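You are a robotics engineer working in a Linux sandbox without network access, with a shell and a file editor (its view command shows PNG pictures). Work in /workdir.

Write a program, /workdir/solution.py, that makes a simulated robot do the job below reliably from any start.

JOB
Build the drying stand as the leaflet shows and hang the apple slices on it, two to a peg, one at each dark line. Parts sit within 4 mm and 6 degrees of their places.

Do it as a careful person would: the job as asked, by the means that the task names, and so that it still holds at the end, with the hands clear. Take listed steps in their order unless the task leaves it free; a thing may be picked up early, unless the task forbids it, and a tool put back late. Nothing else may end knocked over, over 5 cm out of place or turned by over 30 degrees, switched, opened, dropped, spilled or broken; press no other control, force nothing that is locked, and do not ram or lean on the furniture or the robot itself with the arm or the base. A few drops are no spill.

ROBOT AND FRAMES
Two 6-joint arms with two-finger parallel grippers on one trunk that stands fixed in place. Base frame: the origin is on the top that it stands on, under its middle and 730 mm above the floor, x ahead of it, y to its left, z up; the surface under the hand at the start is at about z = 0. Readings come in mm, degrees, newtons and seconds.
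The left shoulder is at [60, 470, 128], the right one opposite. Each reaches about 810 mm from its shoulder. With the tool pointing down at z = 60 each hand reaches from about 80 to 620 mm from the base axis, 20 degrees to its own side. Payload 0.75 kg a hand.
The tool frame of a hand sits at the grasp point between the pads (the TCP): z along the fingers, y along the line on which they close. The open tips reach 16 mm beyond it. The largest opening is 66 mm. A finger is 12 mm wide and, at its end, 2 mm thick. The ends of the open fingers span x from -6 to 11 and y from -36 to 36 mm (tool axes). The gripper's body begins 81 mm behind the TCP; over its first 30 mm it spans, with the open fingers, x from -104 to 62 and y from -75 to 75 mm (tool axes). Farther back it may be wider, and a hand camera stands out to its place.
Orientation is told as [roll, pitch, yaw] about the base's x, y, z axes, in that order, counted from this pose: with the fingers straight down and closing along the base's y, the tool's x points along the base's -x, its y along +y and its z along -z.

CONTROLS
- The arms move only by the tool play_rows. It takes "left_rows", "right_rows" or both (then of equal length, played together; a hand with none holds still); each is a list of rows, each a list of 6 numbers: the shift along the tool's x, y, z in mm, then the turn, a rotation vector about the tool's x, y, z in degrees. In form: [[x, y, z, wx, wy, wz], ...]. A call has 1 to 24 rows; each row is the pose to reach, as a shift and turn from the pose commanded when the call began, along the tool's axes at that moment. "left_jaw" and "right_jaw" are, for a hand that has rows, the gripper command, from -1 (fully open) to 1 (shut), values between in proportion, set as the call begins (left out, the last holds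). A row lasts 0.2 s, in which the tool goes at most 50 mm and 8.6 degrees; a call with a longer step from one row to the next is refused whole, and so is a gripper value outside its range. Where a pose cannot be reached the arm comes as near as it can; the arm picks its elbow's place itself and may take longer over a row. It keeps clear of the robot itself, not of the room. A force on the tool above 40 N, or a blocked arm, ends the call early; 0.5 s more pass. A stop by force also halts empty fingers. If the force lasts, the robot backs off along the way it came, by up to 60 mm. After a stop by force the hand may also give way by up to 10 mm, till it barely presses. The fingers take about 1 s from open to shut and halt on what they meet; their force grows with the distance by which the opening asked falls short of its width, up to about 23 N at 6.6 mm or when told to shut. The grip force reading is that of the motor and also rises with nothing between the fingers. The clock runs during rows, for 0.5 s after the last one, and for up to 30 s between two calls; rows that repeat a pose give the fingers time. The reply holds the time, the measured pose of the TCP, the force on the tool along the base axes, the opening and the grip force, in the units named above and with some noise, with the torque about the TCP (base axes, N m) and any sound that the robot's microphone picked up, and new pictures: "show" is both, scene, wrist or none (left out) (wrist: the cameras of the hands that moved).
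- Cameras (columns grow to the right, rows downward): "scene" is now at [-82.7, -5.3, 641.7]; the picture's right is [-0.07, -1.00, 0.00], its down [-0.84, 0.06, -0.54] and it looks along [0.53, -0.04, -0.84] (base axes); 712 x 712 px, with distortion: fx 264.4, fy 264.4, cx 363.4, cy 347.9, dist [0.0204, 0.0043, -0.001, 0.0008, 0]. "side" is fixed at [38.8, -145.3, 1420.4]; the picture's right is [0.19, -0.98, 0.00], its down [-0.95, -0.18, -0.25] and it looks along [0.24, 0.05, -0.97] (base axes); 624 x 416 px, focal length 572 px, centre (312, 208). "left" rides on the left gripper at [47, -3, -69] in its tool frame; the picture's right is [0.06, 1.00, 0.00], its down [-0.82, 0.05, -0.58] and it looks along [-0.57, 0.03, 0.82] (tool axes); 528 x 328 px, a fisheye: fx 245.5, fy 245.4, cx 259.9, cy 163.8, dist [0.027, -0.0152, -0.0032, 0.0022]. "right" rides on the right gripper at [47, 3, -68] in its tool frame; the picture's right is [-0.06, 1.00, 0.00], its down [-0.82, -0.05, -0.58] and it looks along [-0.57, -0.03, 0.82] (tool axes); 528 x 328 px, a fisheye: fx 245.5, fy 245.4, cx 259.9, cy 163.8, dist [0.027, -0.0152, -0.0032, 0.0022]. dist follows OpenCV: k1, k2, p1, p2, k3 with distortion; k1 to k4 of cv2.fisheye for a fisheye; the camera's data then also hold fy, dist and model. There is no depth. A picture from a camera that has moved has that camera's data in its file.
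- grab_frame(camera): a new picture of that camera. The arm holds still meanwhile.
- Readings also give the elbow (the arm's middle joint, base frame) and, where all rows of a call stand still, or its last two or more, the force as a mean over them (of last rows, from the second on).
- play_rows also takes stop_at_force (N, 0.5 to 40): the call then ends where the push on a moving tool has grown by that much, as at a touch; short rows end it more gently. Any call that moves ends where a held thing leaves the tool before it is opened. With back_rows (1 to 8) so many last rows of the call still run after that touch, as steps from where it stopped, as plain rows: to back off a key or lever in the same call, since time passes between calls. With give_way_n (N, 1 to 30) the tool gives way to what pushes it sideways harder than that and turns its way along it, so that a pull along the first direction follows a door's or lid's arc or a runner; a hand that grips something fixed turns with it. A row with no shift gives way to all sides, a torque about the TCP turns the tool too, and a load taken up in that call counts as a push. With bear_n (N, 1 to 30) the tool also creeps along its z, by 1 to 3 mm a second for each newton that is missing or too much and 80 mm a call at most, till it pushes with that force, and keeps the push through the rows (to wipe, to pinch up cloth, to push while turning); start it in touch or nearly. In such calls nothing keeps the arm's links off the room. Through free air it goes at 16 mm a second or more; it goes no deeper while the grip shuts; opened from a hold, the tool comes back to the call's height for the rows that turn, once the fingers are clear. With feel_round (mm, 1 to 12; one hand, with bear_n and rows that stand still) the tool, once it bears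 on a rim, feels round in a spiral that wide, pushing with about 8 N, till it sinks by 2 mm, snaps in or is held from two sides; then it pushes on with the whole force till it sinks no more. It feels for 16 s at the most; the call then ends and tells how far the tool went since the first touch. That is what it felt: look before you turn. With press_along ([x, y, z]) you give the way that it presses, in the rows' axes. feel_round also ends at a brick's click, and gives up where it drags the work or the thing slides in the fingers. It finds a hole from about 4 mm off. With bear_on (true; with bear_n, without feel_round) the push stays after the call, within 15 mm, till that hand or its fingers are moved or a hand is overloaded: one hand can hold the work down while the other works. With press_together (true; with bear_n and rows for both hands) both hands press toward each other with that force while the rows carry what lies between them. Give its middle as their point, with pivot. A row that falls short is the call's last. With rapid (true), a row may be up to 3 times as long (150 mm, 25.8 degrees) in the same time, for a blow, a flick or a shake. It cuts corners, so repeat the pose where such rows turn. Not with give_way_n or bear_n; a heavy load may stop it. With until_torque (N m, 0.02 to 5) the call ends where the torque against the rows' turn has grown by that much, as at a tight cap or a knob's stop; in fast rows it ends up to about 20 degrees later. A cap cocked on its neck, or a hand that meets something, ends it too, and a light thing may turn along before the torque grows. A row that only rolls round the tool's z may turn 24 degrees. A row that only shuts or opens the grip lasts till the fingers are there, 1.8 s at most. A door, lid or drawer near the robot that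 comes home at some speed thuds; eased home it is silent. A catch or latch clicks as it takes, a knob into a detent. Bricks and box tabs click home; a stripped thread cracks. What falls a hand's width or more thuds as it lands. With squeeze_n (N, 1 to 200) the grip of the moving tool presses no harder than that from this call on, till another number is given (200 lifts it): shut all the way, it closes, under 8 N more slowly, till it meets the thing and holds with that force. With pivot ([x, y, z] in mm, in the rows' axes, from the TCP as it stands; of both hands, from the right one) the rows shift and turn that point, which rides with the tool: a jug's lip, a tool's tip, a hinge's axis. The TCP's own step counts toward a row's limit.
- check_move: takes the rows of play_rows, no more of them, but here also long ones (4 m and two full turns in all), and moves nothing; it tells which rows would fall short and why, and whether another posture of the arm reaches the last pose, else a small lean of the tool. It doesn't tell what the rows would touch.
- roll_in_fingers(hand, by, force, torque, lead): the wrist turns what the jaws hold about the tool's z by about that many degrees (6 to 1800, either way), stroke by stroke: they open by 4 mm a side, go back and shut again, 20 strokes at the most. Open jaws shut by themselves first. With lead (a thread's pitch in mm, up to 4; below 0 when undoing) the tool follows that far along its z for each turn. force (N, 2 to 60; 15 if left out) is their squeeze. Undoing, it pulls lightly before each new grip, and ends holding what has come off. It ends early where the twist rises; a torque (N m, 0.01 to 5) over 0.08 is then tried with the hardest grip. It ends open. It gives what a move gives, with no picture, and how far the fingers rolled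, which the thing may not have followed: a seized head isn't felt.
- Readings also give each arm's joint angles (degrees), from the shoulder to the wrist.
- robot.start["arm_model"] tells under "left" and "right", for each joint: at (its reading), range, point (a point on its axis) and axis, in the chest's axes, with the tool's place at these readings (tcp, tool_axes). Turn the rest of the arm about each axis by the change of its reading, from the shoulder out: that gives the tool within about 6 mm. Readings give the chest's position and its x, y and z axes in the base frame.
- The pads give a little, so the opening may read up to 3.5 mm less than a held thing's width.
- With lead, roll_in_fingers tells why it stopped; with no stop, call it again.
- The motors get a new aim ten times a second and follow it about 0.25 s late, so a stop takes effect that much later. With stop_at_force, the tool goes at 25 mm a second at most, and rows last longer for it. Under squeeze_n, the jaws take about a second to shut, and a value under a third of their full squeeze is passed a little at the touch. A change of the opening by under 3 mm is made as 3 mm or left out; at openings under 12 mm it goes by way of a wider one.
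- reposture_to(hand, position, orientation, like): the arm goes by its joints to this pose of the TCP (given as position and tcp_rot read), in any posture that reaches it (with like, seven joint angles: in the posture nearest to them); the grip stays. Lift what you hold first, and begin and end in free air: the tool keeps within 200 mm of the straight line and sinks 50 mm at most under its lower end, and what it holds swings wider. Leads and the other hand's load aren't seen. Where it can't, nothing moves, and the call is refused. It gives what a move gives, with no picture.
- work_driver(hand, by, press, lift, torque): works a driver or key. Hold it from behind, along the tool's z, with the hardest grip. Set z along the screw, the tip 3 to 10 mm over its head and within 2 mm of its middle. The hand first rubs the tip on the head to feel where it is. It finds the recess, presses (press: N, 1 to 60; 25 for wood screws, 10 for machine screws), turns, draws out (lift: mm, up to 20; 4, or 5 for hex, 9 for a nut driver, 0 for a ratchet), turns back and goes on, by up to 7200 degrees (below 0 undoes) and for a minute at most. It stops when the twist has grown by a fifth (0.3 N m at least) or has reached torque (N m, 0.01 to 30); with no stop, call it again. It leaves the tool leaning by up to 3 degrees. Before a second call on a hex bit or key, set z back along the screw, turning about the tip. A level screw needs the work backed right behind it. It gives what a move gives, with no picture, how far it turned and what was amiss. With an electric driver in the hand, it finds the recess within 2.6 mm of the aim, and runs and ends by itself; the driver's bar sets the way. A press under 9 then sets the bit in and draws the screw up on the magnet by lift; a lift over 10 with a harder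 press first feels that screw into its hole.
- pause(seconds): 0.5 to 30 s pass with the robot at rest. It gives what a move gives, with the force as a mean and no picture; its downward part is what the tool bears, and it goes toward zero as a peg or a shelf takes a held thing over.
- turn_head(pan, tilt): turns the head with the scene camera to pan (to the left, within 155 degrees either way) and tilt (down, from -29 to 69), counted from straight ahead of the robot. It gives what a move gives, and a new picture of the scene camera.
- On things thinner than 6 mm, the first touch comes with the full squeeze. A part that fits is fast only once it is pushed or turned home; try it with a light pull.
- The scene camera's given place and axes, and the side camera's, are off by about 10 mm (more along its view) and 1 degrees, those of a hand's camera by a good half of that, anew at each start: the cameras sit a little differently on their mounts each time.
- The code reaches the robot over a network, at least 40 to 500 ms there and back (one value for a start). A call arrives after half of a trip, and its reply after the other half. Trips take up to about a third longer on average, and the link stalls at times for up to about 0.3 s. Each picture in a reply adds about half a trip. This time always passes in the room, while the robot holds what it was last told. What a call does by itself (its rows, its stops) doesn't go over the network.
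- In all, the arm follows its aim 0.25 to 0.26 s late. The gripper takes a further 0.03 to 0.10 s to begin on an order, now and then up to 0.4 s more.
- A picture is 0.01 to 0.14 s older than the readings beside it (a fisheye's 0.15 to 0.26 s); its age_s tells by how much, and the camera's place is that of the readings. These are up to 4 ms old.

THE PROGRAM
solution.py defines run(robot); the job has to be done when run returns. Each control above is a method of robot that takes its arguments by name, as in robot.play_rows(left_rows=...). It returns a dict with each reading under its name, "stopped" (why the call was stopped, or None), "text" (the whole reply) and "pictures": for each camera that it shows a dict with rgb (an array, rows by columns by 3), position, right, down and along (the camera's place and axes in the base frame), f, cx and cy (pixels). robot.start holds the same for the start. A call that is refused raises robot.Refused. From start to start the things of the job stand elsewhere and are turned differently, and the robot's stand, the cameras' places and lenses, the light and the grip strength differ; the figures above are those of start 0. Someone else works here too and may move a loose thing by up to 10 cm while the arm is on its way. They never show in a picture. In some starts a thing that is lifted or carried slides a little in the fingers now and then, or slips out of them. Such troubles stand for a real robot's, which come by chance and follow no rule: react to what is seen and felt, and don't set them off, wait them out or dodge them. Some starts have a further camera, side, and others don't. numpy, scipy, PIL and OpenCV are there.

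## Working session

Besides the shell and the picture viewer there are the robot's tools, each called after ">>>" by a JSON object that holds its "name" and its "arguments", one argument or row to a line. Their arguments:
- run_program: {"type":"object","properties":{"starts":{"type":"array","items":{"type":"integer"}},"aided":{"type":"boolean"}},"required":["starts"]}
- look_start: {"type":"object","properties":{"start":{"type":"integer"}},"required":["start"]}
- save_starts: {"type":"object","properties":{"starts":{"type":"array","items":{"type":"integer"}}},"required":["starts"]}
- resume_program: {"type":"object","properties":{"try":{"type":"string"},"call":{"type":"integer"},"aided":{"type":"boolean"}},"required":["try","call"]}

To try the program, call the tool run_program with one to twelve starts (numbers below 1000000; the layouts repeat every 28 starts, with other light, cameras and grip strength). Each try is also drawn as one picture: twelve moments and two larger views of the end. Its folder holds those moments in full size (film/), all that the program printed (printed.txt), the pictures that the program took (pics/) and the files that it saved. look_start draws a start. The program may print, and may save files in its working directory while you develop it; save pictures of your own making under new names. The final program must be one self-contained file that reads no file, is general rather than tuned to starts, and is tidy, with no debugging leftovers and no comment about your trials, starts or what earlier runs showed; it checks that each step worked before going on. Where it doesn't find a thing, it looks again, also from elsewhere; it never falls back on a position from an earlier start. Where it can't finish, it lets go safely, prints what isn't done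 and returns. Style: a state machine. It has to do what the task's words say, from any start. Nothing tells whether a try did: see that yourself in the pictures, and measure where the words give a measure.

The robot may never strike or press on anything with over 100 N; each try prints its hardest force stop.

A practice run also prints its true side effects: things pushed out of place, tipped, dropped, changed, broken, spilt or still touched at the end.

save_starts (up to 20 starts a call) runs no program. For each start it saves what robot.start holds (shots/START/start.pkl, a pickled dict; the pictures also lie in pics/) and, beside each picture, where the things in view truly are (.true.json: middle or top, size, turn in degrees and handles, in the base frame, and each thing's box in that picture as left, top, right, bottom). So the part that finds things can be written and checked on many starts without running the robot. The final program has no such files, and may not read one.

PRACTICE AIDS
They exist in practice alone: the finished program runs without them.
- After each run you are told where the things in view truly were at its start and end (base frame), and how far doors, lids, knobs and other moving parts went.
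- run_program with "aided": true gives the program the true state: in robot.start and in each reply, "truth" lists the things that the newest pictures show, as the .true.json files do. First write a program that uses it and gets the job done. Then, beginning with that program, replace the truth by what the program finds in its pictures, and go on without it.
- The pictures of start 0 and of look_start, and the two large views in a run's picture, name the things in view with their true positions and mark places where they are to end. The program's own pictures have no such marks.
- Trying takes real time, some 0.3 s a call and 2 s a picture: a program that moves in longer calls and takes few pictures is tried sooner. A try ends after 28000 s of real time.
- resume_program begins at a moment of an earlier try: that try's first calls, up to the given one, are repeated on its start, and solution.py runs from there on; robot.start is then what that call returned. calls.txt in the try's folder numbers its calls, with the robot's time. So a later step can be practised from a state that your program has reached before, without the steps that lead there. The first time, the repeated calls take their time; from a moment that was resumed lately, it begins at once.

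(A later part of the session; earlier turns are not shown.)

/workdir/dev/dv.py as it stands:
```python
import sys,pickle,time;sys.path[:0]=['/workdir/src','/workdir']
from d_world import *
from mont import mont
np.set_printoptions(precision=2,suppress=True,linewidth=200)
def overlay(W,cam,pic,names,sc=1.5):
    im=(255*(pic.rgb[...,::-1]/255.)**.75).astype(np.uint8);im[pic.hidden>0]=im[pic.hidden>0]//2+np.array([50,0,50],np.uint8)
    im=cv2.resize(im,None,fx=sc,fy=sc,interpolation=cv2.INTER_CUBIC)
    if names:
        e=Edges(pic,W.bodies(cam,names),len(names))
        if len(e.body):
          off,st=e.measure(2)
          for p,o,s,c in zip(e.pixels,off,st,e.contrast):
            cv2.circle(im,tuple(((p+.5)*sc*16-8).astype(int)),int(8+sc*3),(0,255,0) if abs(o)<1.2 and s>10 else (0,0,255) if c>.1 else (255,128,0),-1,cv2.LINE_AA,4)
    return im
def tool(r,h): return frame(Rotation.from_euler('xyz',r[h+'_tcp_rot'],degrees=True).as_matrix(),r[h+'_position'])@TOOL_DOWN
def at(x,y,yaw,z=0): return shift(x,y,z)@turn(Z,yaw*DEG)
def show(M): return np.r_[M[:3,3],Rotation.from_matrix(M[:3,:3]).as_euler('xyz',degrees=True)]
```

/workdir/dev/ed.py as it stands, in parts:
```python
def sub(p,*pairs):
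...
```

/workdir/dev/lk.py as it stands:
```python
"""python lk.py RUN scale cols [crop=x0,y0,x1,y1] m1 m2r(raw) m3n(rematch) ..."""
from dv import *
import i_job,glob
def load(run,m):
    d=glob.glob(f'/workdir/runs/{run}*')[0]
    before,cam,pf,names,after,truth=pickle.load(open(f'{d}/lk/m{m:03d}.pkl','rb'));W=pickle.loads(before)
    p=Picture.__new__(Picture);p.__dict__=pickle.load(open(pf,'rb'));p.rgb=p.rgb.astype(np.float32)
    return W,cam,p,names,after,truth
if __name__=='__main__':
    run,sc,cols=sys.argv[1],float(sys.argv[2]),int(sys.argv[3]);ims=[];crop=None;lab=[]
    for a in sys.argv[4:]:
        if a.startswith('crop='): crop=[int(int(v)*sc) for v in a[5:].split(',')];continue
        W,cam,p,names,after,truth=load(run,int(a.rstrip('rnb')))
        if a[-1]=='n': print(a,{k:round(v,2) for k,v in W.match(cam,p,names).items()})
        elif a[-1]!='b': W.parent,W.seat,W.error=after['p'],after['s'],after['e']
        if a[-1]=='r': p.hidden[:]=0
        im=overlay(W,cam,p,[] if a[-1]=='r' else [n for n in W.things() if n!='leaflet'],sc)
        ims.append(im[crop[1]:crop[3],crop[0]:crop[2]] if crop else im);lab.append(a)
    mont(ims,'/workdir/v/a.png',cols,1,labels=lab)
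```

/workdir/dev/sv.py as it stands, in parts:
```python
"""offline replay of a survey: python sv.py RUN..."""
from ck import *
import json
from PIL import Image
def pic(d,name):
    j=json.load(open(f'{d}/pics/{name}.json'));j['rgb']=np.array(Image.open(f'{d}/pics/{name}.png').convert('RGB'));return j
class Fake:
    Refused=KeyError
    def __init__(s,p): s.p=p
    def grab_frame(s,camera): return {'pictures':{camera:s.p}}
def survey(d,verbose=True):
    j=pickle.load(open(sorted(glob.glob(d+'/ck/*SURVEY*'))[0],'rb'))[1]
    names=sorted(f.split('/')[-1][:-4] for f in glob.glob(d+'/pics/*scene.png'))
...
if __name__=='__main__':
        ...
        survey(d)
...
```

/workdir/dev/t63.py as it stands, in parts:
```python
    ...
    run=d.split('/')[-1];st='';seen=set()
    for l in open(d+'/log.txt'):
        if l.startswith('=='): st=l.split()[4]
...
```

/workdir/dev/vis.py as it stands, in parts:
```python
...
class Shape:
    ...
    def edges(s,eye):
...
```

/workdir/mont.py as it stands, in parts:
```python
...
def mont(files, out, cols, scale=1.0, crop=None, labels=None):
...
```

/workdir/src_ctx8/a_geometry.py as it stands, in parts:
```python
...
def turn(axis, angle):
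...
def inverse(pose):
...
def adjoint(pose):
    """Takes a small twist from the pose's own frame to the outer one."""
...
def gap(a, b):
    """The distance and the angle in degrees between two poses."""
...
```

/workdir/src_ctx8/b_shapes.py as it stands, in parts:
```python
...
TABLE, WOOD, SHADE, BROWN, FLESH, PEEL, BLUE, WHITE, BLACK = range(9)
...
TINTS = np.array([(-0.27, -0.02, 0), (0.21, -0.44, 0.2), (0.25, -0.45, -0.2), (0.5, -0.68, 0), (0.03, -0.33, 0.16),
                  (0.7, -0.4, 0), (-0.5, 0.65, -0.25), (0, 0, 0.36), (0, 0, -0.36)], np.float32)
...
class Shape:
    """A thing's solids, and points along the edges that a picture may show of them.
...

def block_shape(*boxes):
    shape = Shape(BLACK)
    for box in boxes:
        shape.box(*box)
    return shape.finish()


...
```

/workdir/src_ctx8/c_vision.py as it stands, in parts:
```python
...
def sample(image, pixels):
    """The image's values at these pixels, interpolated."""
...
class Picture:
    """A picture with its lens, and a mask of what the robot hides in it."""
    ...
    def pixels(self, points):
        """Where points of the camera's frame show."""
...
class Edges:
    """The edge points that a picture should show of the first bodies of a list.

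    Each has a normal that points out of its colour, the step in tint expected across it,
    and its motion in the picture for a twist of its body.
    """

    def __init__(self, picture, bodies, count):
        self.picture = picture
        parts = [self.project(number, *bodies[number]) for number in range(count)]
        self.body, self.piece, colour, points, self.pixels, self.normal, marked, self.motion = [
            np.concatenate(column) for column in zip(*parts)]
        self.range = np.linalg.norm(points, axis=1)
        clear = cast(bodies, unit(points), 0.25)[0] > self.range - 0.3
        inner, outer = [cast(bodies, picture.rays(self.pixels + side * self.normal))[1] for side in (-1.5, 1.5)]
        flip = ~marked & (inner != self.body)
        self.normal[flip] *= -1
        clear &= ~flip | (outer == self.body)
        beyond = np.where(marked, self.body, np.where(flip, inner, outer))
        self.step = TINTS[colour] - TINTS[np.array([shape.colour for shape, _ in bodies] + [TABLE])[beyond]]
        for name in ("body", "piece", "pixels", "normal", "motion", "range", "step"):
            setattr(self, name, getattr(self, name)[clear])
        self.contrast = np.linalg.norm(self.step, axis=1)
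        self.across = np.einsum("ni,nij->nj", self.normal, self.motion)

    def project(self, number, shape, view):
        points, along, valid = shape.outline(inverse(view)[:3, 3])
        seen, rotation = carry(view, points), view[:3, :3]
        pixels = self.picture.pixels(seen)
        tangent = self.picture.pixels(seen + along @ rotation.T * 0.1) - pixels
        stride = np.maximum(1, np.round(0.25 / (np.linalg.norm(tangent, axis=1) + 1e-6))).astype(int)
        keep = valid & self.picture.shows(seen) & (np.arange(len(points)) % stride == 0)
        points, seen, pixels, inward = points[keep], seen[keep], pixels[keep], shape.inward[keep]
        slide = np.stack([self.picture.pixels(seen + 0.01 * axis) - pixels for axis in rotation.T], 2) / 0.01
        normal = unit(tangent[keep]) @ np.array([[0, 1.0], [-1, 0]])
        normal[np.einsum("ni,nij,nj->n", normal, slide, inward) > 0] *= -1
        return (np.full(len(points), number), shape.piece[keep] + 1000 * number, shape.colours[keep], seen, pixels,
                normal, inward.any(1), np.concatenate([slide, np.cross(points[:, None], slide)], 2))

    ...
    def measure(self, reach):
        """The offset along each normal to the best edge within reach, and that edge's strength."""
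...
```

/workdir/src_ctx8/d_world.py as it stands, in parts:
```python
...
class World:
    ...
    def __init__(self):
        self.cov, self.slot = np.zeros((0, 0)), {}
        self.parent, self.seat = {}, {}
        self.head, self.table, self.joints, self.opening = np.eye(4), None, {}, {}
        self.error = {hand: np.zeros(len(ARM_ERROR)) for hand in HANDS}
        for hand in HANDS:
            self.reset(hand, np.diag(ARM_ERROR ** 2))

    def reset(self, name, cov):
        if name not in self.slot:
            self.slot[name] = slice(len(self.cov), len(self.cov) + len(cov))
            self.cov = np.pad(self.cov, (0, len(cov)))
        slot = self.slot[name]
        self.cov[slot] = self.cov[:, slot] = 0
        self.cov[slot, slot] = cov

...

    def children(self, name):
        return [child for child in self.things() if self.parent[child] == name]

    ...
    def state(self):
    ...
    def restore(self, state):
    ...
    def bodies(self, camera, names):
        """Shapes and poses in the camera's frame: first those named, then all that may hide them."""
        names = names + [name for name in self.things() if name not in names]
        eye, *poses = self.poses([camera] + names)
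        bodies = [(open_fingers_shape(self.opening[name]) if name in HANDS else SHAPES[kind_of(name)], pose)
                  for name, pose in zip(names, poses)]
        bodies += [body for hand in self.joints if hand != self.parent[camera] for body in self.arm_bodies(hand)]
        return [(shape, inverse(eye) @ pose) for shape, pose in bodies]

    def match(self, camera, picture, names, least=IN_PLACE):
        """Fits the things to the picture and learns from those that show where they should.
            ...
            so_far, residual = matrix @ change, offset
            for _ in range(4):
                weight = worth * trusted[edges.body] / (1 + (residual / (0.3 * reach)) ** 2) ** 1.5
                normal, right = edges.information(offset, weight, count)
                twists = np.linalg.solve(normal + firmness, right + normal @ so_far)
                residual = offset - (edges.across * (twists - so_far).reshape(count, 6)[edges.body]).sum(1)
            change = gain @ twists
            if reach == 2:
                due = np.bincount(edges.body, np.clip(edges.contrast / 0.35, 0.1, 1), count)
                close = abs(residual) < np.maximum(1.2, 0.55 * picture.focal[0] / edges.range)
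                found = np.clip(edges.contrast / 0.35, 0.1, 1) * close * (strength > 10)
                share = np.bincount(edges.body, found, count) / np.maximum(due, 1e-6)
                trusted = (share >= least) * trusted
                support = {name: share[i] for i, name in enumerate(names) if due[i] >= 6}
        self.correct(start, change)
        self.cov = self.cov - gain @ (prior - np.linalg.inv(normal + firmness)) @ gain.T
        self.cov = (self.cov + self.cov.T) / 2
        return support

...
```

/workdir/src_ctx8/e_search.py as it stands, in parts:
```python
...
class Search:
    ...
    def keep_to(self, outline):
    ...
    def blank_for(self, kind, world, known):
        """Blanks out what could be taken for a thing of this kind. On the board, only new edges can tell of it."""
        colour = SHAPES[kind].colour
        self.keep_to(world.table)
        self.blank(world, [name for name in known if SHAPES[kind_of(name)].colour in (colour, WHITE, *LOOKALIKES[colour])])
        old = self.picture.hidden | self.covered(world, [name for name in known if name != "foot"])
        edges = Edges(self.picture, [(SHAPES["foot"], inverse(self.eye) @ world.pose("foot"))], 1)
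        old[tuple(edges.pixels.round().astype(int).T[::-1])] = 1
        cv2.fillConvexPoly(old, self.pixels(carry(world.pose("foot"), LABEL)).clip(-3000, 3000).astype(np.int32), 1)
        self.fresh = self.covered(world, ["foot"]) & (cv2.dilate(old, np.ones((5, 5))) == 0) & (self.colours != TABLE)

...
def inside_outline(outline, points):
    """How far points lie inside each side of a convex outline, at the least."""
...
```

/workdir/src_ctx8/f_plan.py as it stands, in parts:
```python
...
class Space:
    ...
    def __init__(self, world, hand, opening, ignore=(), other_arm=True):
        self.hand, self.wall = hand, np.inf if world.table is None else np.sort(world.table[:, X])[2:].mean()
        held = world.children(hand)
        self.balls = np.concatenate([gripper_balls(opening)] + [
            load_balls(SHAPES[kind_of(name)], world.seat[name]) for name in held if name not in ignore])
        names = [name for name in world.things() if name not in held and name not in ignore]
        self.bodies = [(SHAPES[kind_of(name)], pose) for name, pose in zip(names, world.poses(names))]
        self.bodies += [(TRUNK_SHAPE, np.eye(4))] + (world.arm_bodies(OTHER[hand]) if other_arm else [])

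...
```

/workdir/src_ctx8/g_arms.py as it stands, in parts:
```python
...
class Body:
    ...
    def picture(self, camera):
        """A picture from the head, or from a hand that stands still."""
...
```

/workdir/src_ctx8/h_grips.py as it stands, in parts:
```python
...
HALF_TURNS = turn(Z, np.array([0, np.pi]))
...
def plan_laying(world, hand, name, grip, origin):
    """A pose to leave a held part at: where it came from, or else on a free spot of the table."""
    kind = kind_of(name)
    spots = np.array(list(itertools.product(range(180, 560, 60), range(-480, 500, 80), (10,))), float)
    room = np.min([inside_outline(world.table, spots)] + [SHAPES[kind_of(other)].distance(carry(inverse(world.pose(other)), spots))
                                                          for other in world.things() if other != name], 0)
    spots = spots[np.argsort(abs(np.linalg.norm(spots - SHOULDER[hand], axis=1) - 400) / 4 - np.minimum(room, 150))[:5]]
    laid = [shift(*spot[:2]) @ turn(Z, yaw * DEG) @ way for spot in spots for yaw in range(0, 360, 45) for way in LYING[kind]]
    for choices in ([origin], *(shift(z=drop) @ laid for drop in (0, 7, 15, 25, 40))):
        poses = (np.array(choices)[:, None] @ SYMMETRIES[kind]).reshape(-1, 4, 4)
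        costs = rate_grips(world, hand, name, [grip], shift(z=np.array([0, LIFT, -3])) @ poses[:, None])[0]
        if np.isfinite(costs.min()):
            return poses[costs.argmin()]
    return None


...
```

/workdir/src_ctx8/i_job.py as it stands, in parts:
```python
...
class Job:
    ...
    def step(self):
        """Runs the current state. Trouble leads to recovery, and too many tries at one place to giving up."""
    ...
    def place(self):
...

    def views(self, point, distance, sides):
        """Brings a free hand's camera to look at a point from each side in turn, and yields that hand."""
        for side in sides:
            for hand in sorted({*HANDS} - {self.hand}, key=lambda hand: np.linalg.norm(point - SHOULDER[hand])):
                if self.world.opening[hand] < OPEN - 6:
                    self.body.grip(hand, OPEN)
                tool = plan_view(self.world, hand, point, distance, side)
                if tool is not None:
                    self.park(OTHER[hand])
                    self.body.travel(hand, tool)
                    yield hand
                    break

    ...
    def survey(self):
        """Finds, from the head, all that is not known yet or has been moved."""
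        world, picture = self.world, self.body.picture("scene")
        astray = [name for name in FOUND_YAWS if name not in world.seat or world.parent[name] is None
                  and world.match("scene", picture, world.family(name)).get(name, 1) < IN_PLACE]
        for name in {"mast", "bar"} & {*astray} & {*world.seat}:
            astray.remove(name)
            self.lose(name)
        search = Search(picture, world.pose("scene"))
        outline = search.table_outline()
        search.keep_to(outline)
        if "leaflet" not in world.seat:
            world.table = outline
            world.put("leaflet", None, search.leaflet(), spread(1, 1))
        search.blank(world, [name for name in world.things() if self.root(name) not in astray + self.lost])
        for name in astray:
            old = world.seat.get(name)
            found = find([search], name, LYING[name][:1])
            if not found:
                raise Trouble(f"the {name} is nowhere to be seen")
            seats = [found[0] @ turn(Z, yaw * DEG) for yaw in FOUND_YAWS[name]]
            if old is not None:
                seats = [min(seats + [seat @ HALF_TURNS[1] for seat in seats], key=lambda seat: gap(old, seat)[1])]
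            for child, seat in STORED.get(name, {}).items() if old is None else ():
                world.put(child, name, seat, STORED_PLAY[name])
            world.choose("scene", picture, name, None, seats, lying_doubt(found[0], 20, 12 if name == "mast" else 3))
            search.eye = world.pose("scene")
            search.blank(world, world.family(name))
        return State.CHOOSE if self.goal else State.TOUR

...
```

```bash
cd /workdir/dev; cat > /tmp/e1.py <<'EOF'
from ed import sub
# B: table as background, doubtful edges count less
sub('b_shapes.py',
('''def block_shape(*boxes):
    shape = Shape(BLACK)
''','''def block_shape(*boxes, colour=BLACK):
    shape = Shape(colour)
'''))
sub('c_vision.py',
('''    Each has a normal that points out of its colour, the step in tint expected across it,
    and its motion in the picture for a twist of its body.
''','''    Each has a normal that points out of its colour, the step in tint expected across it,
    its motion in the picture for a twist of its body, and a weight: how surely it should show.
'''),
('''        self.body, self.piece, colour, points, self.pixels, self.normal, marked, self.motion = [
            np.concatenate(column) for column in zip(*parts)]
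        self.range = np.linalg.norm(points, axis=1)
''','''        self.body, self.piece, colour, points, self.pixels, self.normal, marked, depth, self.motion = [
            np.concatenate(column) for column in zip(*parts)]
        self.range = np.linalg.norm(points, axis=1)
        edge_on = marked & (depth * self.range < 0.2 * picture.focal[0])
'''),
('''        self.step = TINTS[colour] - TINTS[np.array([shape.colour for shape, _ in bodies] + [TABLE])[beyond]]
        for name in ("body", "piece", "pixels", "normal", "motion", "range", "step"):
            setattr(self, name, getattr(self, name)[clear])
        self.contrast = np.linalg.norm(self.step, axis=1)
''','''        self.step = TINTS[colour] - TINTS[np.array([shape.colour for shape, _ in bodies] + [WHITE])[beyond]]
        self.contrast = np.linalg.norm(self.step, axis=1)
        self.weight = np.clip(self.contrast / 0.35, 0.1, np.select([edge_on, beyond < 0], [0.1, 0.3], 1))
        for name in ("body", "piece", "pixels", "normal", "motion", "range", "step", "contrast", "weight"):
            setattr(self, name, getattr(self, name)[clear])
'''),
('''        normal[np.einsum("ni,nij,nj->n", normal, slide, inward) > 0] *= -1
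''','''        depth = np.einsum("ni,nij,nj->n", normal, slide, inward)
        normal[depth > 0] *= -1
'''),
('''normal, inward.any(1), np.concatenate''','''normal, inward.any(1), abs(depth), np.concatenate'''))
sub('d_world.py',
('''        self.head, self.table, self.joints, self.opening = np.eye(4), None, {}, {}
''','''        self.head, self.joints, self.opening = np.eye(4), {}, {}
        self.lay_table(2000.0 * np.array([(-1, -1), (-1, 1), (1, 1), (1, -1)]))
'''),
('''    def reset(self, name, cov):
''','''    def lay_table(self, outline):
        """Takes these for the corners of the table top."""
        self.outline = outline
        self.table = block_shape((*np.sort(outline, 0).reshape(2, 2, 2).mean(1).T, (-40, -10)), colour=TABLE)

    def reset(self, name, cov):
'''),
('''        return [(shape, inverse(eye) @ pose) for shape, pose in bodies]
''','''        return [(shape, inverse(eye) @ pose) for shape, pose in bodies + [(self.table, np.eye(4))]]
'''),
('''first those named, then all that may hide them."""''','''first those named, then all that may lie before or behind them."""'''),
('''                due = np.bincount(edges.body, np.clip(edges.contrast / 0.35, 0.1, 1), count)
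''','''                due = np.bincount(edges.body, edges.weight, count)
'''),
('''                found = np.clip(edges.contrast / 0.35, 0.1, 1) * close * (strength > 10)
                share = np.bincount(edges.body, found, count) / np.maximum(due, 1e-6)
''','''                share = np.bincount(edges.body, edges.weight * close * (strength > 10), count) / np.maximum(due, 1e-6)
'''))
sub('e_search.py',('self.keep_to(world.table)','self.keep_to(world.outline)'))
sub('f_plan.py',('np.inf if world.table is None else np.sort(world.table[:, X])[2:].mean()','world.table.bounds[1, X]'))
sub('h_grips.py',('inside_outline(world.table, spots)','inside_outline(world.outline, spots)'))
sub('i_job.py',('            world.table = outline\n','            world.lay_table(outline)\n'))
EOF
python /tmp/e1.py
cat > t65.py <<'EOF'
"""regression of logged matches: logged support vs. new support"""
from lk import *
import re,random
def fix(W):
    if 'outline' not in W.__dict__: W.lay_table(W.table if W.table is not None else 2000.0*np.array([(-1,-1),(-1,1),(1,1),(1,-1)]))
    return W
def logged(pat):
    for d in sorted(glob.glob(f'/workdir/runs/{pat}')):
        run=d.split('/')[-1];st=''
        for l in open(d+'/log.txt'):
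            if l.startswith('=='): st=' '.join(l.split()[4:])
            m=re.match(r' +m(\d+) c(\d+) (\w) (.*)$',l.rstrip())
            if m and glob.glob(f'{d}/lk/m{int(m[1]):03d}.pkl'): yield run,int(m[1]),st,m[3],dict((a.split(':')[0],float(a.split(':')[1])) for a in m[4].split())
short=lambda n:n.replace('slice','s').replace('peg','p')
if __name__=='__main__':
    L=list(logged('02[78]_*'));random.seed(int(sys.argv[1]));print(len(L));R=[]
    for run,m,st,c,old in random.sample(L,int(sys.argv[2])):
        W,cam,p,names,after,_=load(run,m);new={short(k):v for k,v in fix(W).match(cam,p,names).items()}
        for k in {*old}|{*new}: R.append((run,m,st,k,old.get(k,np.nan),new.get(k,np.nan)))
    pickle.dump(R,open(f'/tmp/reg{sys.argv[1]}.pkl','wb'))
EOF
(time python t65.py 1 500) 2>&1 | tail -5 & (python t65.py 2 500) ; wait
python - <<'EOF'
import pickle,numpy as np
R=pickle.load(open('/tmp/reg1.pkl','rb'))+pickle.load(open('/tmp/reg2.pkl','rb'))
for kind in 'foot mast bar p s rest rack left right'.split():
    r=[x for x in R if x[3].rstrip('0123456789')==kind];a=np.array([x[4:] for x in r]);ok=np.isfinite(a).all(1)
    print(kind,len(r),'lost',(np.isnan(a[:,1])).sum(),'gained',np.isnan(a[:,0]).sum(),'old',np.percentile(a[ok,0],[2,10,50]).round(2),'new',np.percentile(a[ok,1],[2,10,50]).round(2),'diff',np.percentile(a[ok,1]-a[ok,0],[1,10,50,90,99]).round(2))
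for x in R:
    if x[4]>=.55 and x[5]<x[4]-.12 or (x[4]<.55 and x[5]>.6): print(x[0][4:],x[1],x[2][:40],x[3],x[4],round(x[5],2))
EOF
```

```text
5988
AttributeError: 'World' object has no attribute 'lay_table'

real	0m1.043s
user	0m0.641s
sys	0m0.112sTraceback (most recent call last):
  File "/tmp/e1.py", line 1, in <module>
    from ed import sub
ModuleNotFoundError: No module named 'ed'
Traceback (most recent call last):
  File "/workdir/dev/t65.py", line 18, in <module>
    W,cam,p,names,after,_=load(run,m);new={short(k):v for k,v in fix(W).match(cam,p,names).items()}
                                                                 ~~~^^^
  File "/workdir/dev/t65.py", line 5, in fix
    if 'outline' not in W.__dict__: W.lay_table(W.table if W.table is not None else 2000.0*np.array([(-1,-1),(-1,1),(1,1),(1,-1)]))
                                    ^^^^^^^^^^^
AttributeError: 'World' object has no attribute 'lay_table'
Traceback (most recent call last):
  File "<stdin>", line 2, in <module>
FileNotFoundError: [Errno 2] No such file or directory: '/tmp/reg1.pkl'
```

```bash
cd /workdir/dev; PYTHONPATH=. python /tmp/e1.py
cat > rg.py <<'EOF'
import pickle,numpy as np
R=pickle.load(open('/tmp/reg1.pkl','rb'))+pickle.load(open('/tmp/reg2.pkl','rb'))
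for kind in 'foot mast bar p s rest rack left right'.split():
    r=[x for x in R if x[3].rstrip('0123456789')==kind];a=np.array([x[4:] for x in r]);ok=np.isfinite(a).all(1)
    print(kind,len(r),'lost',(np.isnan(a[:,1])).sum(),'gained',np.isnan(a[:,0]).sum(),'old',np.percentile(a[ok,0],[2,10,50]).round(2),'new',np.percentile(a[ok,1],[2,10,50]).round(2),'diff',np.percentile(a[ok,1]-a[ok,0],[1,10,50,90,99]).round(2))
for x in R:
    if x[4]>=.55 and x[5]<x[4]-.15 or (x[4]<.5 and x[5]>.65): print(x[0][4:],x[1],x[2][:40],x[3],x[4],round(x[5],2))
EOF
export OMP_NUM_THREADS=1; (time python t65.py 1 500) 2>&1 | tail -5 & (python t65.py 2 500) ; wait; python rg.py
```

```text
5988
5988

real	0m54.109s
user	0m50.847s
sys	0m1.789s
foot 436 lost 0 gained 0 old [0.47 0.68 0.92] new [0.44 0.68 0.92] diff [-0.13 -0.    0.    0.    0.05]
mast 324 lost 2 gained 0 old [0.05 0.58 0.92] new [0.04 0.53 0.91] diff [-0.12 -0.02 -0.    0.01  0.12]
bar 386 lost 3 gained 0 old [0.04 0.61 0.91] new [0.02 0.59 0.91] diff [-0.19 -0.05 -0.    0.05  0.22]
p 755 lost 7 gained 2 old [0.33 0.68 0.91] new [0.35 0.68 0.91] diff [-0.1  -0.01  0.    0.03  0.08]
s 745 lost 4 gained 2 old [0.48 0.68 0.89] new [0.46 0.71 0.91] diff [-0.11 -0.01  0.    0.05  0.16]
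rest 76 lost 0 gained 0 old [0.   0.68 0.83] new [0.   0.68 0.83] diff [-0.01 -0.    0.    0.    0.04]
rack 102 lost 0 gained 0 old [0.   0.41 0.76] new [0.   0.34 0.76] diff [-0.14 -0.    0.    0.01  0.17]
left 12 lost 10 gained 0 old [0.9  0.91 0.94] new [0.9  0.91 0.94] diff [-0. -0. -0. -0. -0.]
right 14 lost 12 gained 0 old [0.94 0.94 0.96] new [0.94 0.94 0.95] diff [-0. -0. -0.  0.  0.]
start81 135 PUSH peg2 hole 2 right bar 0.85 0.67
start81 135 PUSH peg2 hole 2 right p3 0.83 0.44
start76 202 LINE_UP peg3 hole 4 left foot 0.74 0.46
start70 343 BRING slice4 outer line of peg 3 right bar 0.71 0.49
start80 103 PUSH peg3 hole 1 right bar 0.85 0.0
start68 311 RELEASE slice0 outer line of peg 4 right s7 0.96 0.78
start71 124 LINE_UP peg2 hole 2 right bar 0.88 0.71
start67 304 THREAD slice2 outer line of peg 1 right bar 0.82 0.63
start73 254 THREAD slice6 outer line of peg 3 right p1 0.87 0.64
start76 274 LINE_UP peg3 hole 4 left foot 0.58 0.03
start66 72 LINE_UP mast socket right mast 0.78 0.53
start82 1491 SEEK bar fork None s5 0.77 0.6
start76 274 LINE_UP peg3 hole 4 left foot 0.58 0.02
start82 112 PUSH bar fork right bar 0.71 0.55
start82 1376 SEEK bar fork None s1 1.0 0.83
start79 203 PUSH peg3 hole 4 left mast 0.92 0.67
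start79 135 PUSH peg3 hole 4 left bar 0.2 0.74
start76 282 BRING peg3 hole 4 left foot 0.33 0.73
start70 343 BRING slice4 outer line of peg 3 right bar 0.71 0.54
```

```bash
cd /workdir/dev; sed -i 's/    before,cam,pf,names,after,truth=pickle.load(open(f.{d}\/lk\/m{m:03d}.pkl.,.rb.));W=pickle.loads(before)/&\n    if "outline" not in W.__dict__: W.lay_table(W.table if W.table is not None else 2000.0*np.array([(-1,-1),(-1,1),(1,1),(1,-1)]))/' lk.py; cat > t66.py <<'EOF'
from lk import *
ims=[];lab=[]
for a in sys.argv[1:]:
    run,m=a.split(':');sups=[]
    for k in range(4):
        W,cam,p,names,after,_=load('02?_start'+run,int(m));s=W.match(cam,p,names);sups.append({k:round(float(v),2) for k,v in s.items() if k in('bar','foot','mast')})
    print(a,sups);ims.append(overlay(W,cam,p,names,1.2));lab.append(a)
mont(ims,'/workdir/v/a.png',2,1,labels=lab)
EOF
python t66.py 80:103 81:135 70:343 71:124 76:274 66:72
```

```text
80:103 [{'foot': 0.99, 'bar': 0.0}, {'foot': 0.99, 'bar': 0.0}, {'foot': 0.99, 'bar': 0.0}, {'foot': 0.99, 'bar': 0.0}]
81:135 [{'foot': 0.9, 'mast': 0.98, 'bar': 0.66}, {'foot': 0.9, 'mast': 0.98, 'bar': 0.65}, {'foot': 0.9, 'mast': 0.98, 'bar': 0.65}, {'foot': 0.9, 'mast': 0.98, 'bar': 0.65}]
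70:343 [{'foot': 1.0, 'bar': 0.54}, {'foot': 1.0, 'bar': 0.54}, {'foot': 1.0, 'bar': 0.49}, {'foot': 1.0, 'bar': 0.49}]
71:124 [{'foot': 0.95, 'bar': 0.71}, {'foot': 0.95, 'bar': 0.71}, {'foot': 0.95, 'bar': 0.71}, {'foot': 0.95, 'bar': 0.71}]
76:274 [{'foot': 0.43, 'mast': 0.7, 'bar': 0.46}, {'foot': 0.34, 'mast': 0.78, 'bar': 0.3}, {'foot': 0.74, 'mast': 0.69, 'bar': 0.5}, {'foot': 0.74, 'mast': 0.71, 'bar': 0.51}]
66:72 [{'mast': 0.51}, {'mast': 0.51}, {'mast': 0.78}, {'mast': 0.59}]
```

View /workdir/v/a.png

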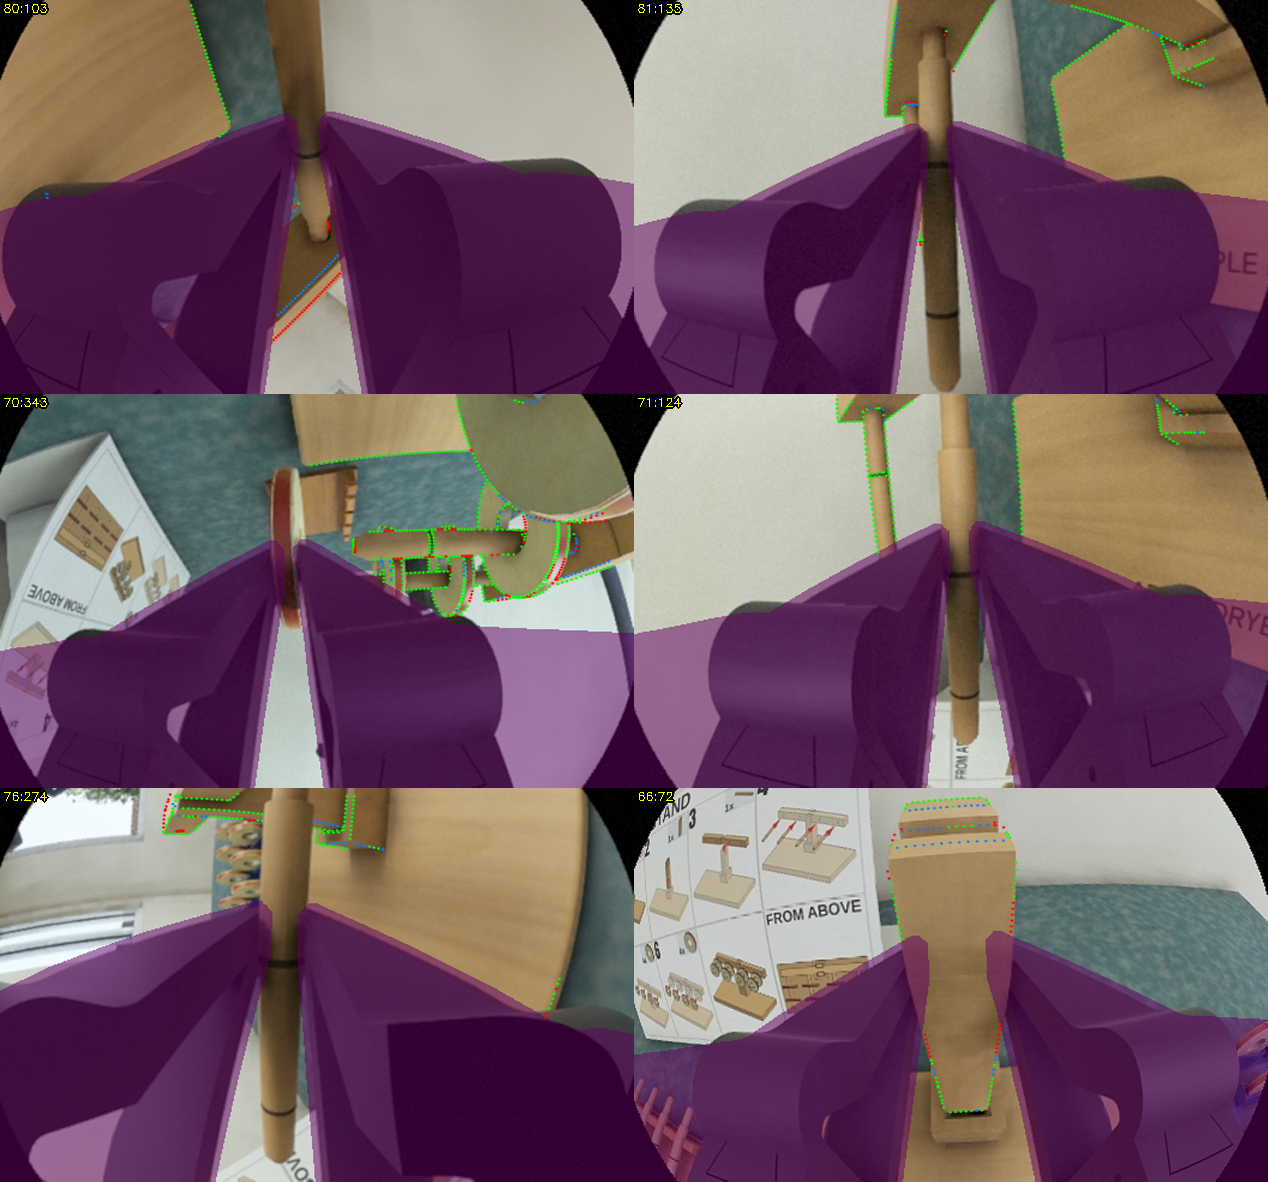

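```bash
cd /workdir/dev; cat > t67.py <<'EOF'
from lk import *
for a in sys.argv[1:]:
    run,m=a.split(':')
    W,cam,p,names,after,_=load('02?_start'+run,int(m));W.parent,W.seat,W.error=after['p'],after['s'],after['e']
    e=Edges(p,W.bodies(cam,names),len(names));o,s=e.measure(2);print(a)
    for pc in np.unique(e.piece):
        k=e.piece==pc
        if names[pc//1000]=='bar': print('  ',pc%1000,k.sum(),'w %.2f'%e.weight[k].mean(),'c %.2f'%e.contrast[k].mean(),e.step[k].mean(0),'found %.2f'%((abs(o[k])<1.2)&(s[k]>10)).mean(),e.pixels[k].mean(0).round(),np.median(o[k]).round(1),np.median(s[k]).round())
EOF
python t67.py 80:103 81:135 70:343 71:124; python lk.py 028_start80 4 2 crop=200,130,330,290 103r 103
```

```text
80:103
   7 4 w 1.00 c 0.67 [ 0.48 -0.42  0.2 ] found 1.00 [246. 180.] -0.1 50.0
   13 25 w 0.10 c 0.00 [0. 0. 0.] found 0.92 [256. 243.] -0.2 18.0
   15 28 w 0.30 c 0.51 [ 0.21 -0.44 -0.16] found 1.00 [255. 260.] 0.0 32.0
   17 8 w 1.00 c 0.40 [ 0.04 -0.01 -0.4 ] found 0.25 [272. 196.] 0.1 3.0
81:135
   3 4 w 0.30 c 0.51 [ 0.21 -0.44 -0.16] found 1.00 [216.  96.] 0.4 129.0
   7 17 w 0.30 c 0.51 [ 0.21 -0.44 -0.16] found 0.94 [282.  32.] -0.5 129.0
   12 7 w 0.30 c 0.51 [ 0.21 -0.44 -0.16] found 1.00 [209.  83.] -0.2 92.0
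   13 25 w 0.17 c 0.18 [ 0.08 -0.16 -0.06] found 0.56 [214.  51.] 0.9 25.0
   15 18 w 0.30 c 0.51 [ 0.21 -0.44 -0.16] found 1.00 [214.  38.] -0.6 101.0
   17 7 w 1.00 c 0.40 [ 0.04 -0.01 -0.4 ] found 0.00 [229.  85.] -1.7 0.0
   18 2 w 1.00 c 0.40 [ 0.04 -0.01 -0.4 ] found 0.50 [259.  27.] 1.0 34.0
70:343
   19 4 w 1.00 c 0.40 [ 0.04 -0.01 -0.4 ] found 0.00 [480. 125.] -2.2 0.0
   23 5 w 0.30 c 0.51 [ 0.21 -0.44 -0.16] found 1.00 [401. 162.] -0.1 181.0
   27 1 w 0.30 c 0.51 [ 0.21 -0.44 -0.16] found 1.00 [401. 141.] -0.4 164.0
   32 5 w 0.30 c 0.51 [ 0.21 -0.44 -0.16] found 0.40 [415. 171.] -1.4 161.0
   33 19 w 0.18 c 0.08 [ 0.04 -0.06 -0.01] found 0.16 [466. 153.] 0.1 6.0
   35 15 w 0.30 c 0.51 [ 0.21 -0.44 -0.16] found 1.00 [484. 152.] 0.0 60.0
71:124
   3 5 w 0.30 c 0.51 [ 0.21 -0.44 -0.16] found 1.00 [179.  23.] 0.1 142.0
   7 9 w 0.30 c 0.51 [ 0.21 -0.44 -0.16] found 1.00 [220.  14.] -0.2 147.0
   12 5 w 0.30 c 0.51 [ 0.21 -0.44 -0.16] found 1.00 [169.  12.] -0.1 68.0
   13 6 w 0.13 c 0.09 [ 0.04 -0.07 -0.03] found 1.00 [176.  14.] -0.0 62.0
   17 4 w 1.00 c 0.40 [ 0.04 -0.01 -0.4 ] found 0.25 [198.  12.] 0.2 2.0
```

View /workdir/v/a.png

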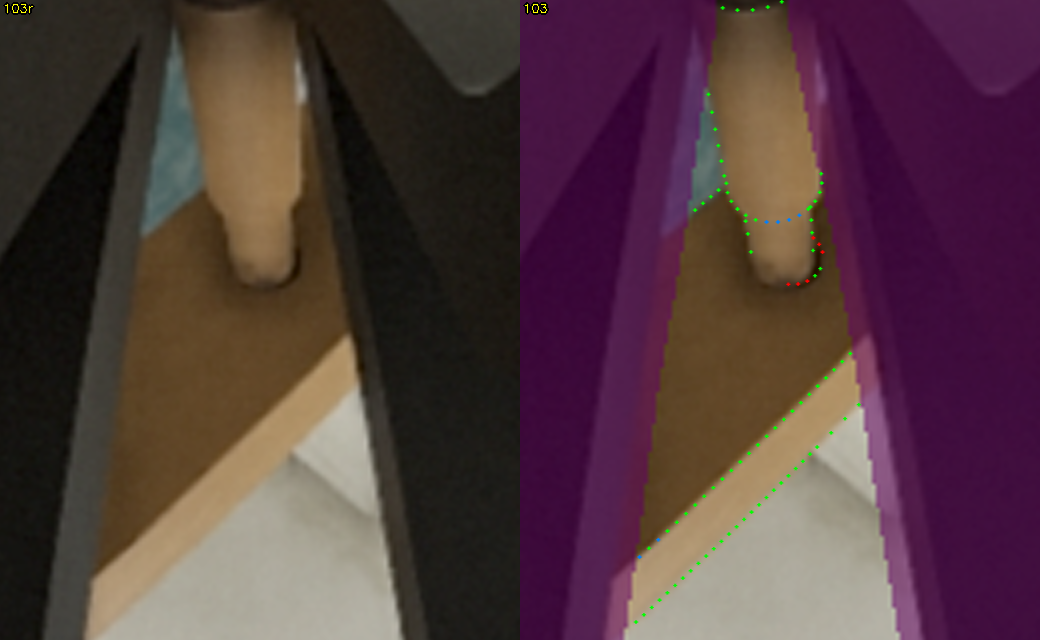

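```bash
cd /workdir/dev; cat > /tmp/e2.py <<'EOF'
from ed import sub
sub('c_vision.py',
('its motion in the picture for a twist of its body, and a weight: how surely it should show.','its motion in the picture for a twist of its body, and how much it tells if it doesn\'t show.'),
('''        self.contrast = np.linalg.norm(self.step, axis=1)
        self.weight = np.clip(self.contrast / 0.35, 0.1, np.select([edge_on, beyond < 0], [0.1, 0.3], 1))
        for name in ("body", "piece", "pixels", "normal", "motion", "range", "step", "contrast", "weight"):
            setattr(self, name, getattr(self, name)[clear])
''','''        self.telling = np.select([edge_on, beyond < 0], [0.1, 0.3], 1)
        for name in ("body", "piece", "pixels", "normal", "motion", "range", "step", "telling"):
            setattr(self, name, getattr(self, name)[clear])
        self.contrast = np.linalg.norm(self.step, axis=1)
'''))
sub('d_world.py',
('''                due = np.bincount(edges.body, edges.weight, count)
                close = abs(residual) < np.maximum(1.2, 0.55 * picture.focal[0] / edges.range)
                share = np.bincount(edges.body, edges.weight * close * (strength > 10), count) / np.maximum(due, 1e-6)
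''','''                found = (abs(residual) < np.maximum(1.2, 0.55 * picture.focal[0] / edges.range)) & (strength > 10)
                counts = np.clip(edges.contrast / 0.35, 0.1, 1) * np.where(found, 1, edges.telling)
                due = np.bincount(edges.body, counts, count)
                share = np.bincount(edges.body, counts * found, count) / np.maximum(due, 1e-6)
'''))
EOF
PYTHONPATH=. python /tmp/e2.py; export OMP_NUM_THREADS=1; (python t65.py 1 1500) 2>&1 | tail -5 & (python t65.py 2 1500) ; wait; python rg.py | sort -u | head -70
```

```text
5988
5988
bar 1115 lost 0 gained 0 old [0.01 0.61 0.9 ] new [0.01 0.72 0.91] diff [-0.05 -0.    0.    0.15  0.31]
foot 1295 lost 0 gained 0 old [0.42 0.69 0.93] new [0.42 0.68 0.93] diff [-0.04 -0.    0.    0.    0.05]
left 32 lost 25 gained 0 old [0.8  0.86 0.96] new [0.8  0.85 0.96] diff [-0. -0. -0.  0.  0.]
mast 963 lost 2 gained 1 old [0.02 0.17 0.91] new [0.02 0.18 0.91] diff [-0.07 -0.01  0.    0.02  0.16]
p 2208 lost 4 gained 3 old [0.15 0.7  0.91] new [0.15 0.71 0.92] diff [-0.04 -0.    0.    0.03  0.08]
rack 307 lost 0 gained 0 old [0.   0.41 0.76] new [0.   0.4  0.77] diff [-0.14 -0.01  0.    0.01  0.17]
rest 240 lost 0 gained 0 old [0.48 0.67 0.84] new [0.51 0.67 0.84] diff [-0.02 -0.    0.    0.    0.02]
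right 42 lost 32 gained 0 old [0.86 0.91 0.97] new [0.86 0.91 0.97] diff [-0. -0. -0.  0.  0.]
s 2193 lost 5 gained 5 old [0.47 0.68 0.9 ] new [0.56 0.72 0.91] diff [-0.08 -0.    0.    0.06  0.31]
start66 77 LINE_UP mast socket right mast 0.33 0.65
start70 332 LINE_UP slice0 outer line of peg 1 right bar 0.14 0.73
start71 257 SEEK peg0 hole 4 None p3 0.34 0.66
start71 366 PICK slice6 outer line of peg 4 None s3 0.98 0.78
start71 387 THREAD slice7 outer line of peg 2 right s2 0.97 0.58
start71 60 PICK None socket None mast 0.1 0.98
start76 125 LINE_UP peg3 hole 4 left bar 0.43 0.68
start76 138 LINE_UP peg3 hole 4 left foot 0.39 0.73
start76 140 LINE_UP peg3 hole 4 left bar 0.47 0.71
start76 142 LINE_UP peg3 hole 4 left bar 0.59 0.01
start76 156 LINE_UP peg3 hole 4 left bar 0.46 0.71
start76 199 BRING peg3 hole 4 left foot 0.76 0.11
start76 219 LINE_UP peg3 hole 4 left foot 0.9 0.5
start76 254 LINE_UP peg3 hole 4 left foot 0.71 0.2
start76 258 LINE_UP peg3 hole 4 left bar 0.46 0.8
start76 272 LINE_UP peg3 hole 4 left bar 0.46 0.69
start76 274 LINE_UP peg3 hole 4 left bar 0.35 0.71
start76 274 LINE_UP peg3 hole 4 left bar 0.35 0.73
start76 274 LINE_UP peg3 hole 4 left foot 0.58 0.02
start76 290 LINE_UP peg3 hole 4 left bar 0.28 0.71
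start76 290 LINE_UP peg3 hole 4 left foot 0.81 0.37
start76 308 SEEK bar fork None s7 0.65 0.33
start76 322 LINE_UP peg3 hole 4 left bar 0.49 0.74
start76 42 TOUR None None None foot 0.0 1.0
start77 285 RELEASE slice2 outer line of peg 3 right p1 0.92 0.71
start78 267 SEEK mast socket None p1 0.56 0.32
start79 135 PUSH peg3 hole 4 left mast 0.9 0.74
start79 145 PUSH peg3 hole 4 left bar 0.15 0.7
start79 145 PUSH peg3 hole 4 left bar 0.15 0.72
start79 202 PUSH peg3 hole 4 left bar 0.61 0.11
start80 227 LINE_UP slice6 outer line of peg 3 right p0 1.0 0.83
start81 135 PUSH peg2 hole 2 right p3 0.83 0.67
start83 1119 SEEK slice4 outer line of peg 2 None s1 0.14 0.67
start83 204 SEEK slice4 inner line of peg 3 None rest 0.87 0.65
start83 392 SEEK peg0 hole 4 None s6 0.89 0.67
start83 732 SEEK slice4 outer line of peg 2 None s3 0.23 0.84
start83 732 SEEK slice4 outer line of peg 2 None s3 0.23 0.85
start83 785 SEEK slice4 outer line of peg 2 None s1 0.25 0.67
```

```bash
cd /workdir/dev; cat > /tmp/e3.py <<'EOF'
from ed import sub
sub('d_world.py',
('''    def children(self, name):
''','''    def turn_round(self, name):
        """Turns a thing half round about its z, with all that is known of its place."""
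        half, slot = turn(Z, np.pi), self.slot[name]
        self.seat[name] = self.seat[name] @ half
        self.cov[slot] = adjoint(half) @ self.cov[slot]
        self.cov[:, slot] = self.cov[:, slot] @ adjoint(half).T

    def children(self, name):
'''))
sub('i_job.py',
('''    def views(self, point, distance, sides):
''','''    def find_socket(self, camera, picture):
        """Turns the bare foot round if it then fits clearly better: only its socket tells one way from the other."""
        world, start, supports = self.world, self.world.state(), []
        for _ in range(2):
            world.turn_round("foot")
            before = world.state()
            supports.append(world.match(camera, picture, ["foot"]).get("foot", 0))
            world.restore(before)
        if supports[0] > supports[1] + 0.07:
            world.turn_round("foot")

    def views(self, point, distance, sides):
'''))
EOF
PYTHONPATH=. python /tmp/e3.py
cat > t68.py <<'EOF'
"""foot both ways round in survey pictures, several seeds"""
from sv import *
import a_geometry
from lk import load
def truth_foot(d):
    for f in sorted(glob.glob(d+'/ck/*PICK*')+glob.glob(d+'/ck/*FINISH*'))[:1]: return pickle.load(open(f,'rb'))[1].world.seat['foot']
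def fixj(j):
    W=j.world
    if 'outline' not in W.__dict__: W.lay_table(2000.0*np.array([(-1,-1),(-1,1),(1,1),(1,-1)]))
for d in sorted(glob.glob('/workdir/runs/02[278]_*'))[int(sys.argv[1])::2]:
    T=truth_foot(d);line=d[-7:]
    if d[-2:] in('78','82'): T=T@HALF_TURNS[1]
    for seed in range(3):
        j=pickle.load(open(sorted(glob.glob(d+'/ck/*SURVEY*'))[0],'rb'))[1];fixj(j)
        names=sorted(f.split('/')[-1][:-4] for f in glob.glob(d+'/pics/*scene.png'))
        j.body.robot=Fake(pic(d,names[2]));j.survey();P=Picture(j.body.robot.p);W=j.world
        right=gap(W.seat['foot'],T)[1]<90;s=[]
        for _ in range(2):
            W.turn_round('foot');b=W.state();s.append(W.match('scene',P,['foot']).get('foot',0));W.restore(b)
        line+=' | %s as is %.2f turned %.2f'%('ok   ' if right else 'WRONG',s[1],s[0])
    print(line,flush=True)
EOF
export OMP_NUM_THREADS=1; python t68.py 0 > /tmp/o0 2>&1 & python t68.py 1 > /tmp/o1 2>&1; wait; sort /tmp/o0 /tmp/o1
```

```text
start56 | ok    as is 0.99 turned 0.80 | ok    as is 0.99 turned 0.80 | ok    as is 0.99 turned 0.80
start58 | ok    as is 0.99 turned 0.81 | ok    as is 0.99 turned 0.81 | ok    as is 0.99 turned 0.81
start59 | ok    as is 1.00 turned 0.81 | ok    as is 1.00 turned 0.81 | ok    as is 1.00 turned 0.81
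start60 | ok    as is 0.98 turned 0.80 | ok    as is 0.98 turned 0.80 | ok    as is 0.98 turned 0.81
start61 | ok    as is 0.96 turned 0.82 | ok    as is 0.95 turned 0.79 | ok    as is 0.92 turned 0.79
start62 | ok    as is 1.00 turned 0.82 | ok    as is 1.00 turned 0.82 | ok    as is 1.00 turned 0.82
start63 | ok    as is 0.99 turned 0.83 | ok    as is 0.99 turned 0.83 | ok    as is 0.99 turned 0.83
start64 | ok    as is 0.98 turned 0.77 | ok    as is 0.98 turned 0.78 | ok    as is 0.98 turned 0.77
start65 | ok    as is 1.00 turned 0.83 | ok    as is 1.00 turned 0.83 | ok    as is 1.00 turned 0.83
start66 | ok    as is 1.00 turned 0.82 | ok    as is 1.00 turned 0.82 | ok    as is 1.00 turned 0.82
start67 | ok    as is 0.99 turned 0.81 | ok    as is 0.99 turned 0.81 | ok    as is 0.99 turned 0.81
start68 | ok    as is 1.00 turned 0.81 | ok    as is 1.00 turned 0.81 | ok    as is 1.00 turned 0.81
start69 | ok    as is 0.99 turned 0.79 | ok    as is 0.99 turned 0.79 | ok    as is 0.99 turned 0.79
start70 | ok    as is 0.99 turned 0.80 | ok    as is 0.99 turned 0.80 | ok    as is 0.99 turned 0.80
start71 | ok    as is 0.98 turned 0.82 | ok    as is 0.97 turned 0.81 | ok    as is 0.97 turned 0.83
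start72 | ok    as is 1.00 turned 0.81 | ok    as is 1.00 turned 0.82 | ok    as is 1.00 turned 0.81
start73 | ok    as is 1.00 turned 0.82 | ok    as is 1.00 turned 0.82 | ok    as is 1.00 turned 0.82
start74 | ok    as is 0.99 turned 0.81 | ok    as is 0.99 turned 0.81 | ok    as is 0.99 turned 0.81
start75 | ok    as is 0.99 turned 0.84 | ok    as is 0.99 turned 0.84 | ok    as is 0.99 turned 0.84
start76 | ok    as is 0.99 turned 0.79 | ok    as is 0.99 turned 0.79 | ok    as is 0.99 turned 0.79
start77 | ok    as is 0.99 turned 0.80 | ok    as is 0.99 turned 0.80 | ok    as is 0.99 turned 0.80
start78 | WRONG as is 0.78 turned 0.93 | WRONG as is 0.78 turned 0.93 | WRONG as is 0.78 turned 0.92
start79 | ok    as is 0.99 turned 0.81 | ok    as is 0.99 turned 0.81 | ok    as is 1.00 turned 0.81
start80 | ok    as is 0.99 turned 0.79 | ok    as is 0.99 turned 0.79 | ok    as is 0.99 turned 0.79
start81 | ok    as is 0.98 turned 0.78 | ok    as is 0.98 turned 0.78 | ok    as is 0.98 turned 0.79
start82 | WRONG as is 0.70 turned 0.89 | WRONG as is 0.79 turned 0.95 | WRONG as is 0.79 turned 0.95
start83 | ok    as is 1.00 turned 0.83 | ok    as is 1.00 turned 0.83 | ok    as is 1.00 turned 0.83
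```

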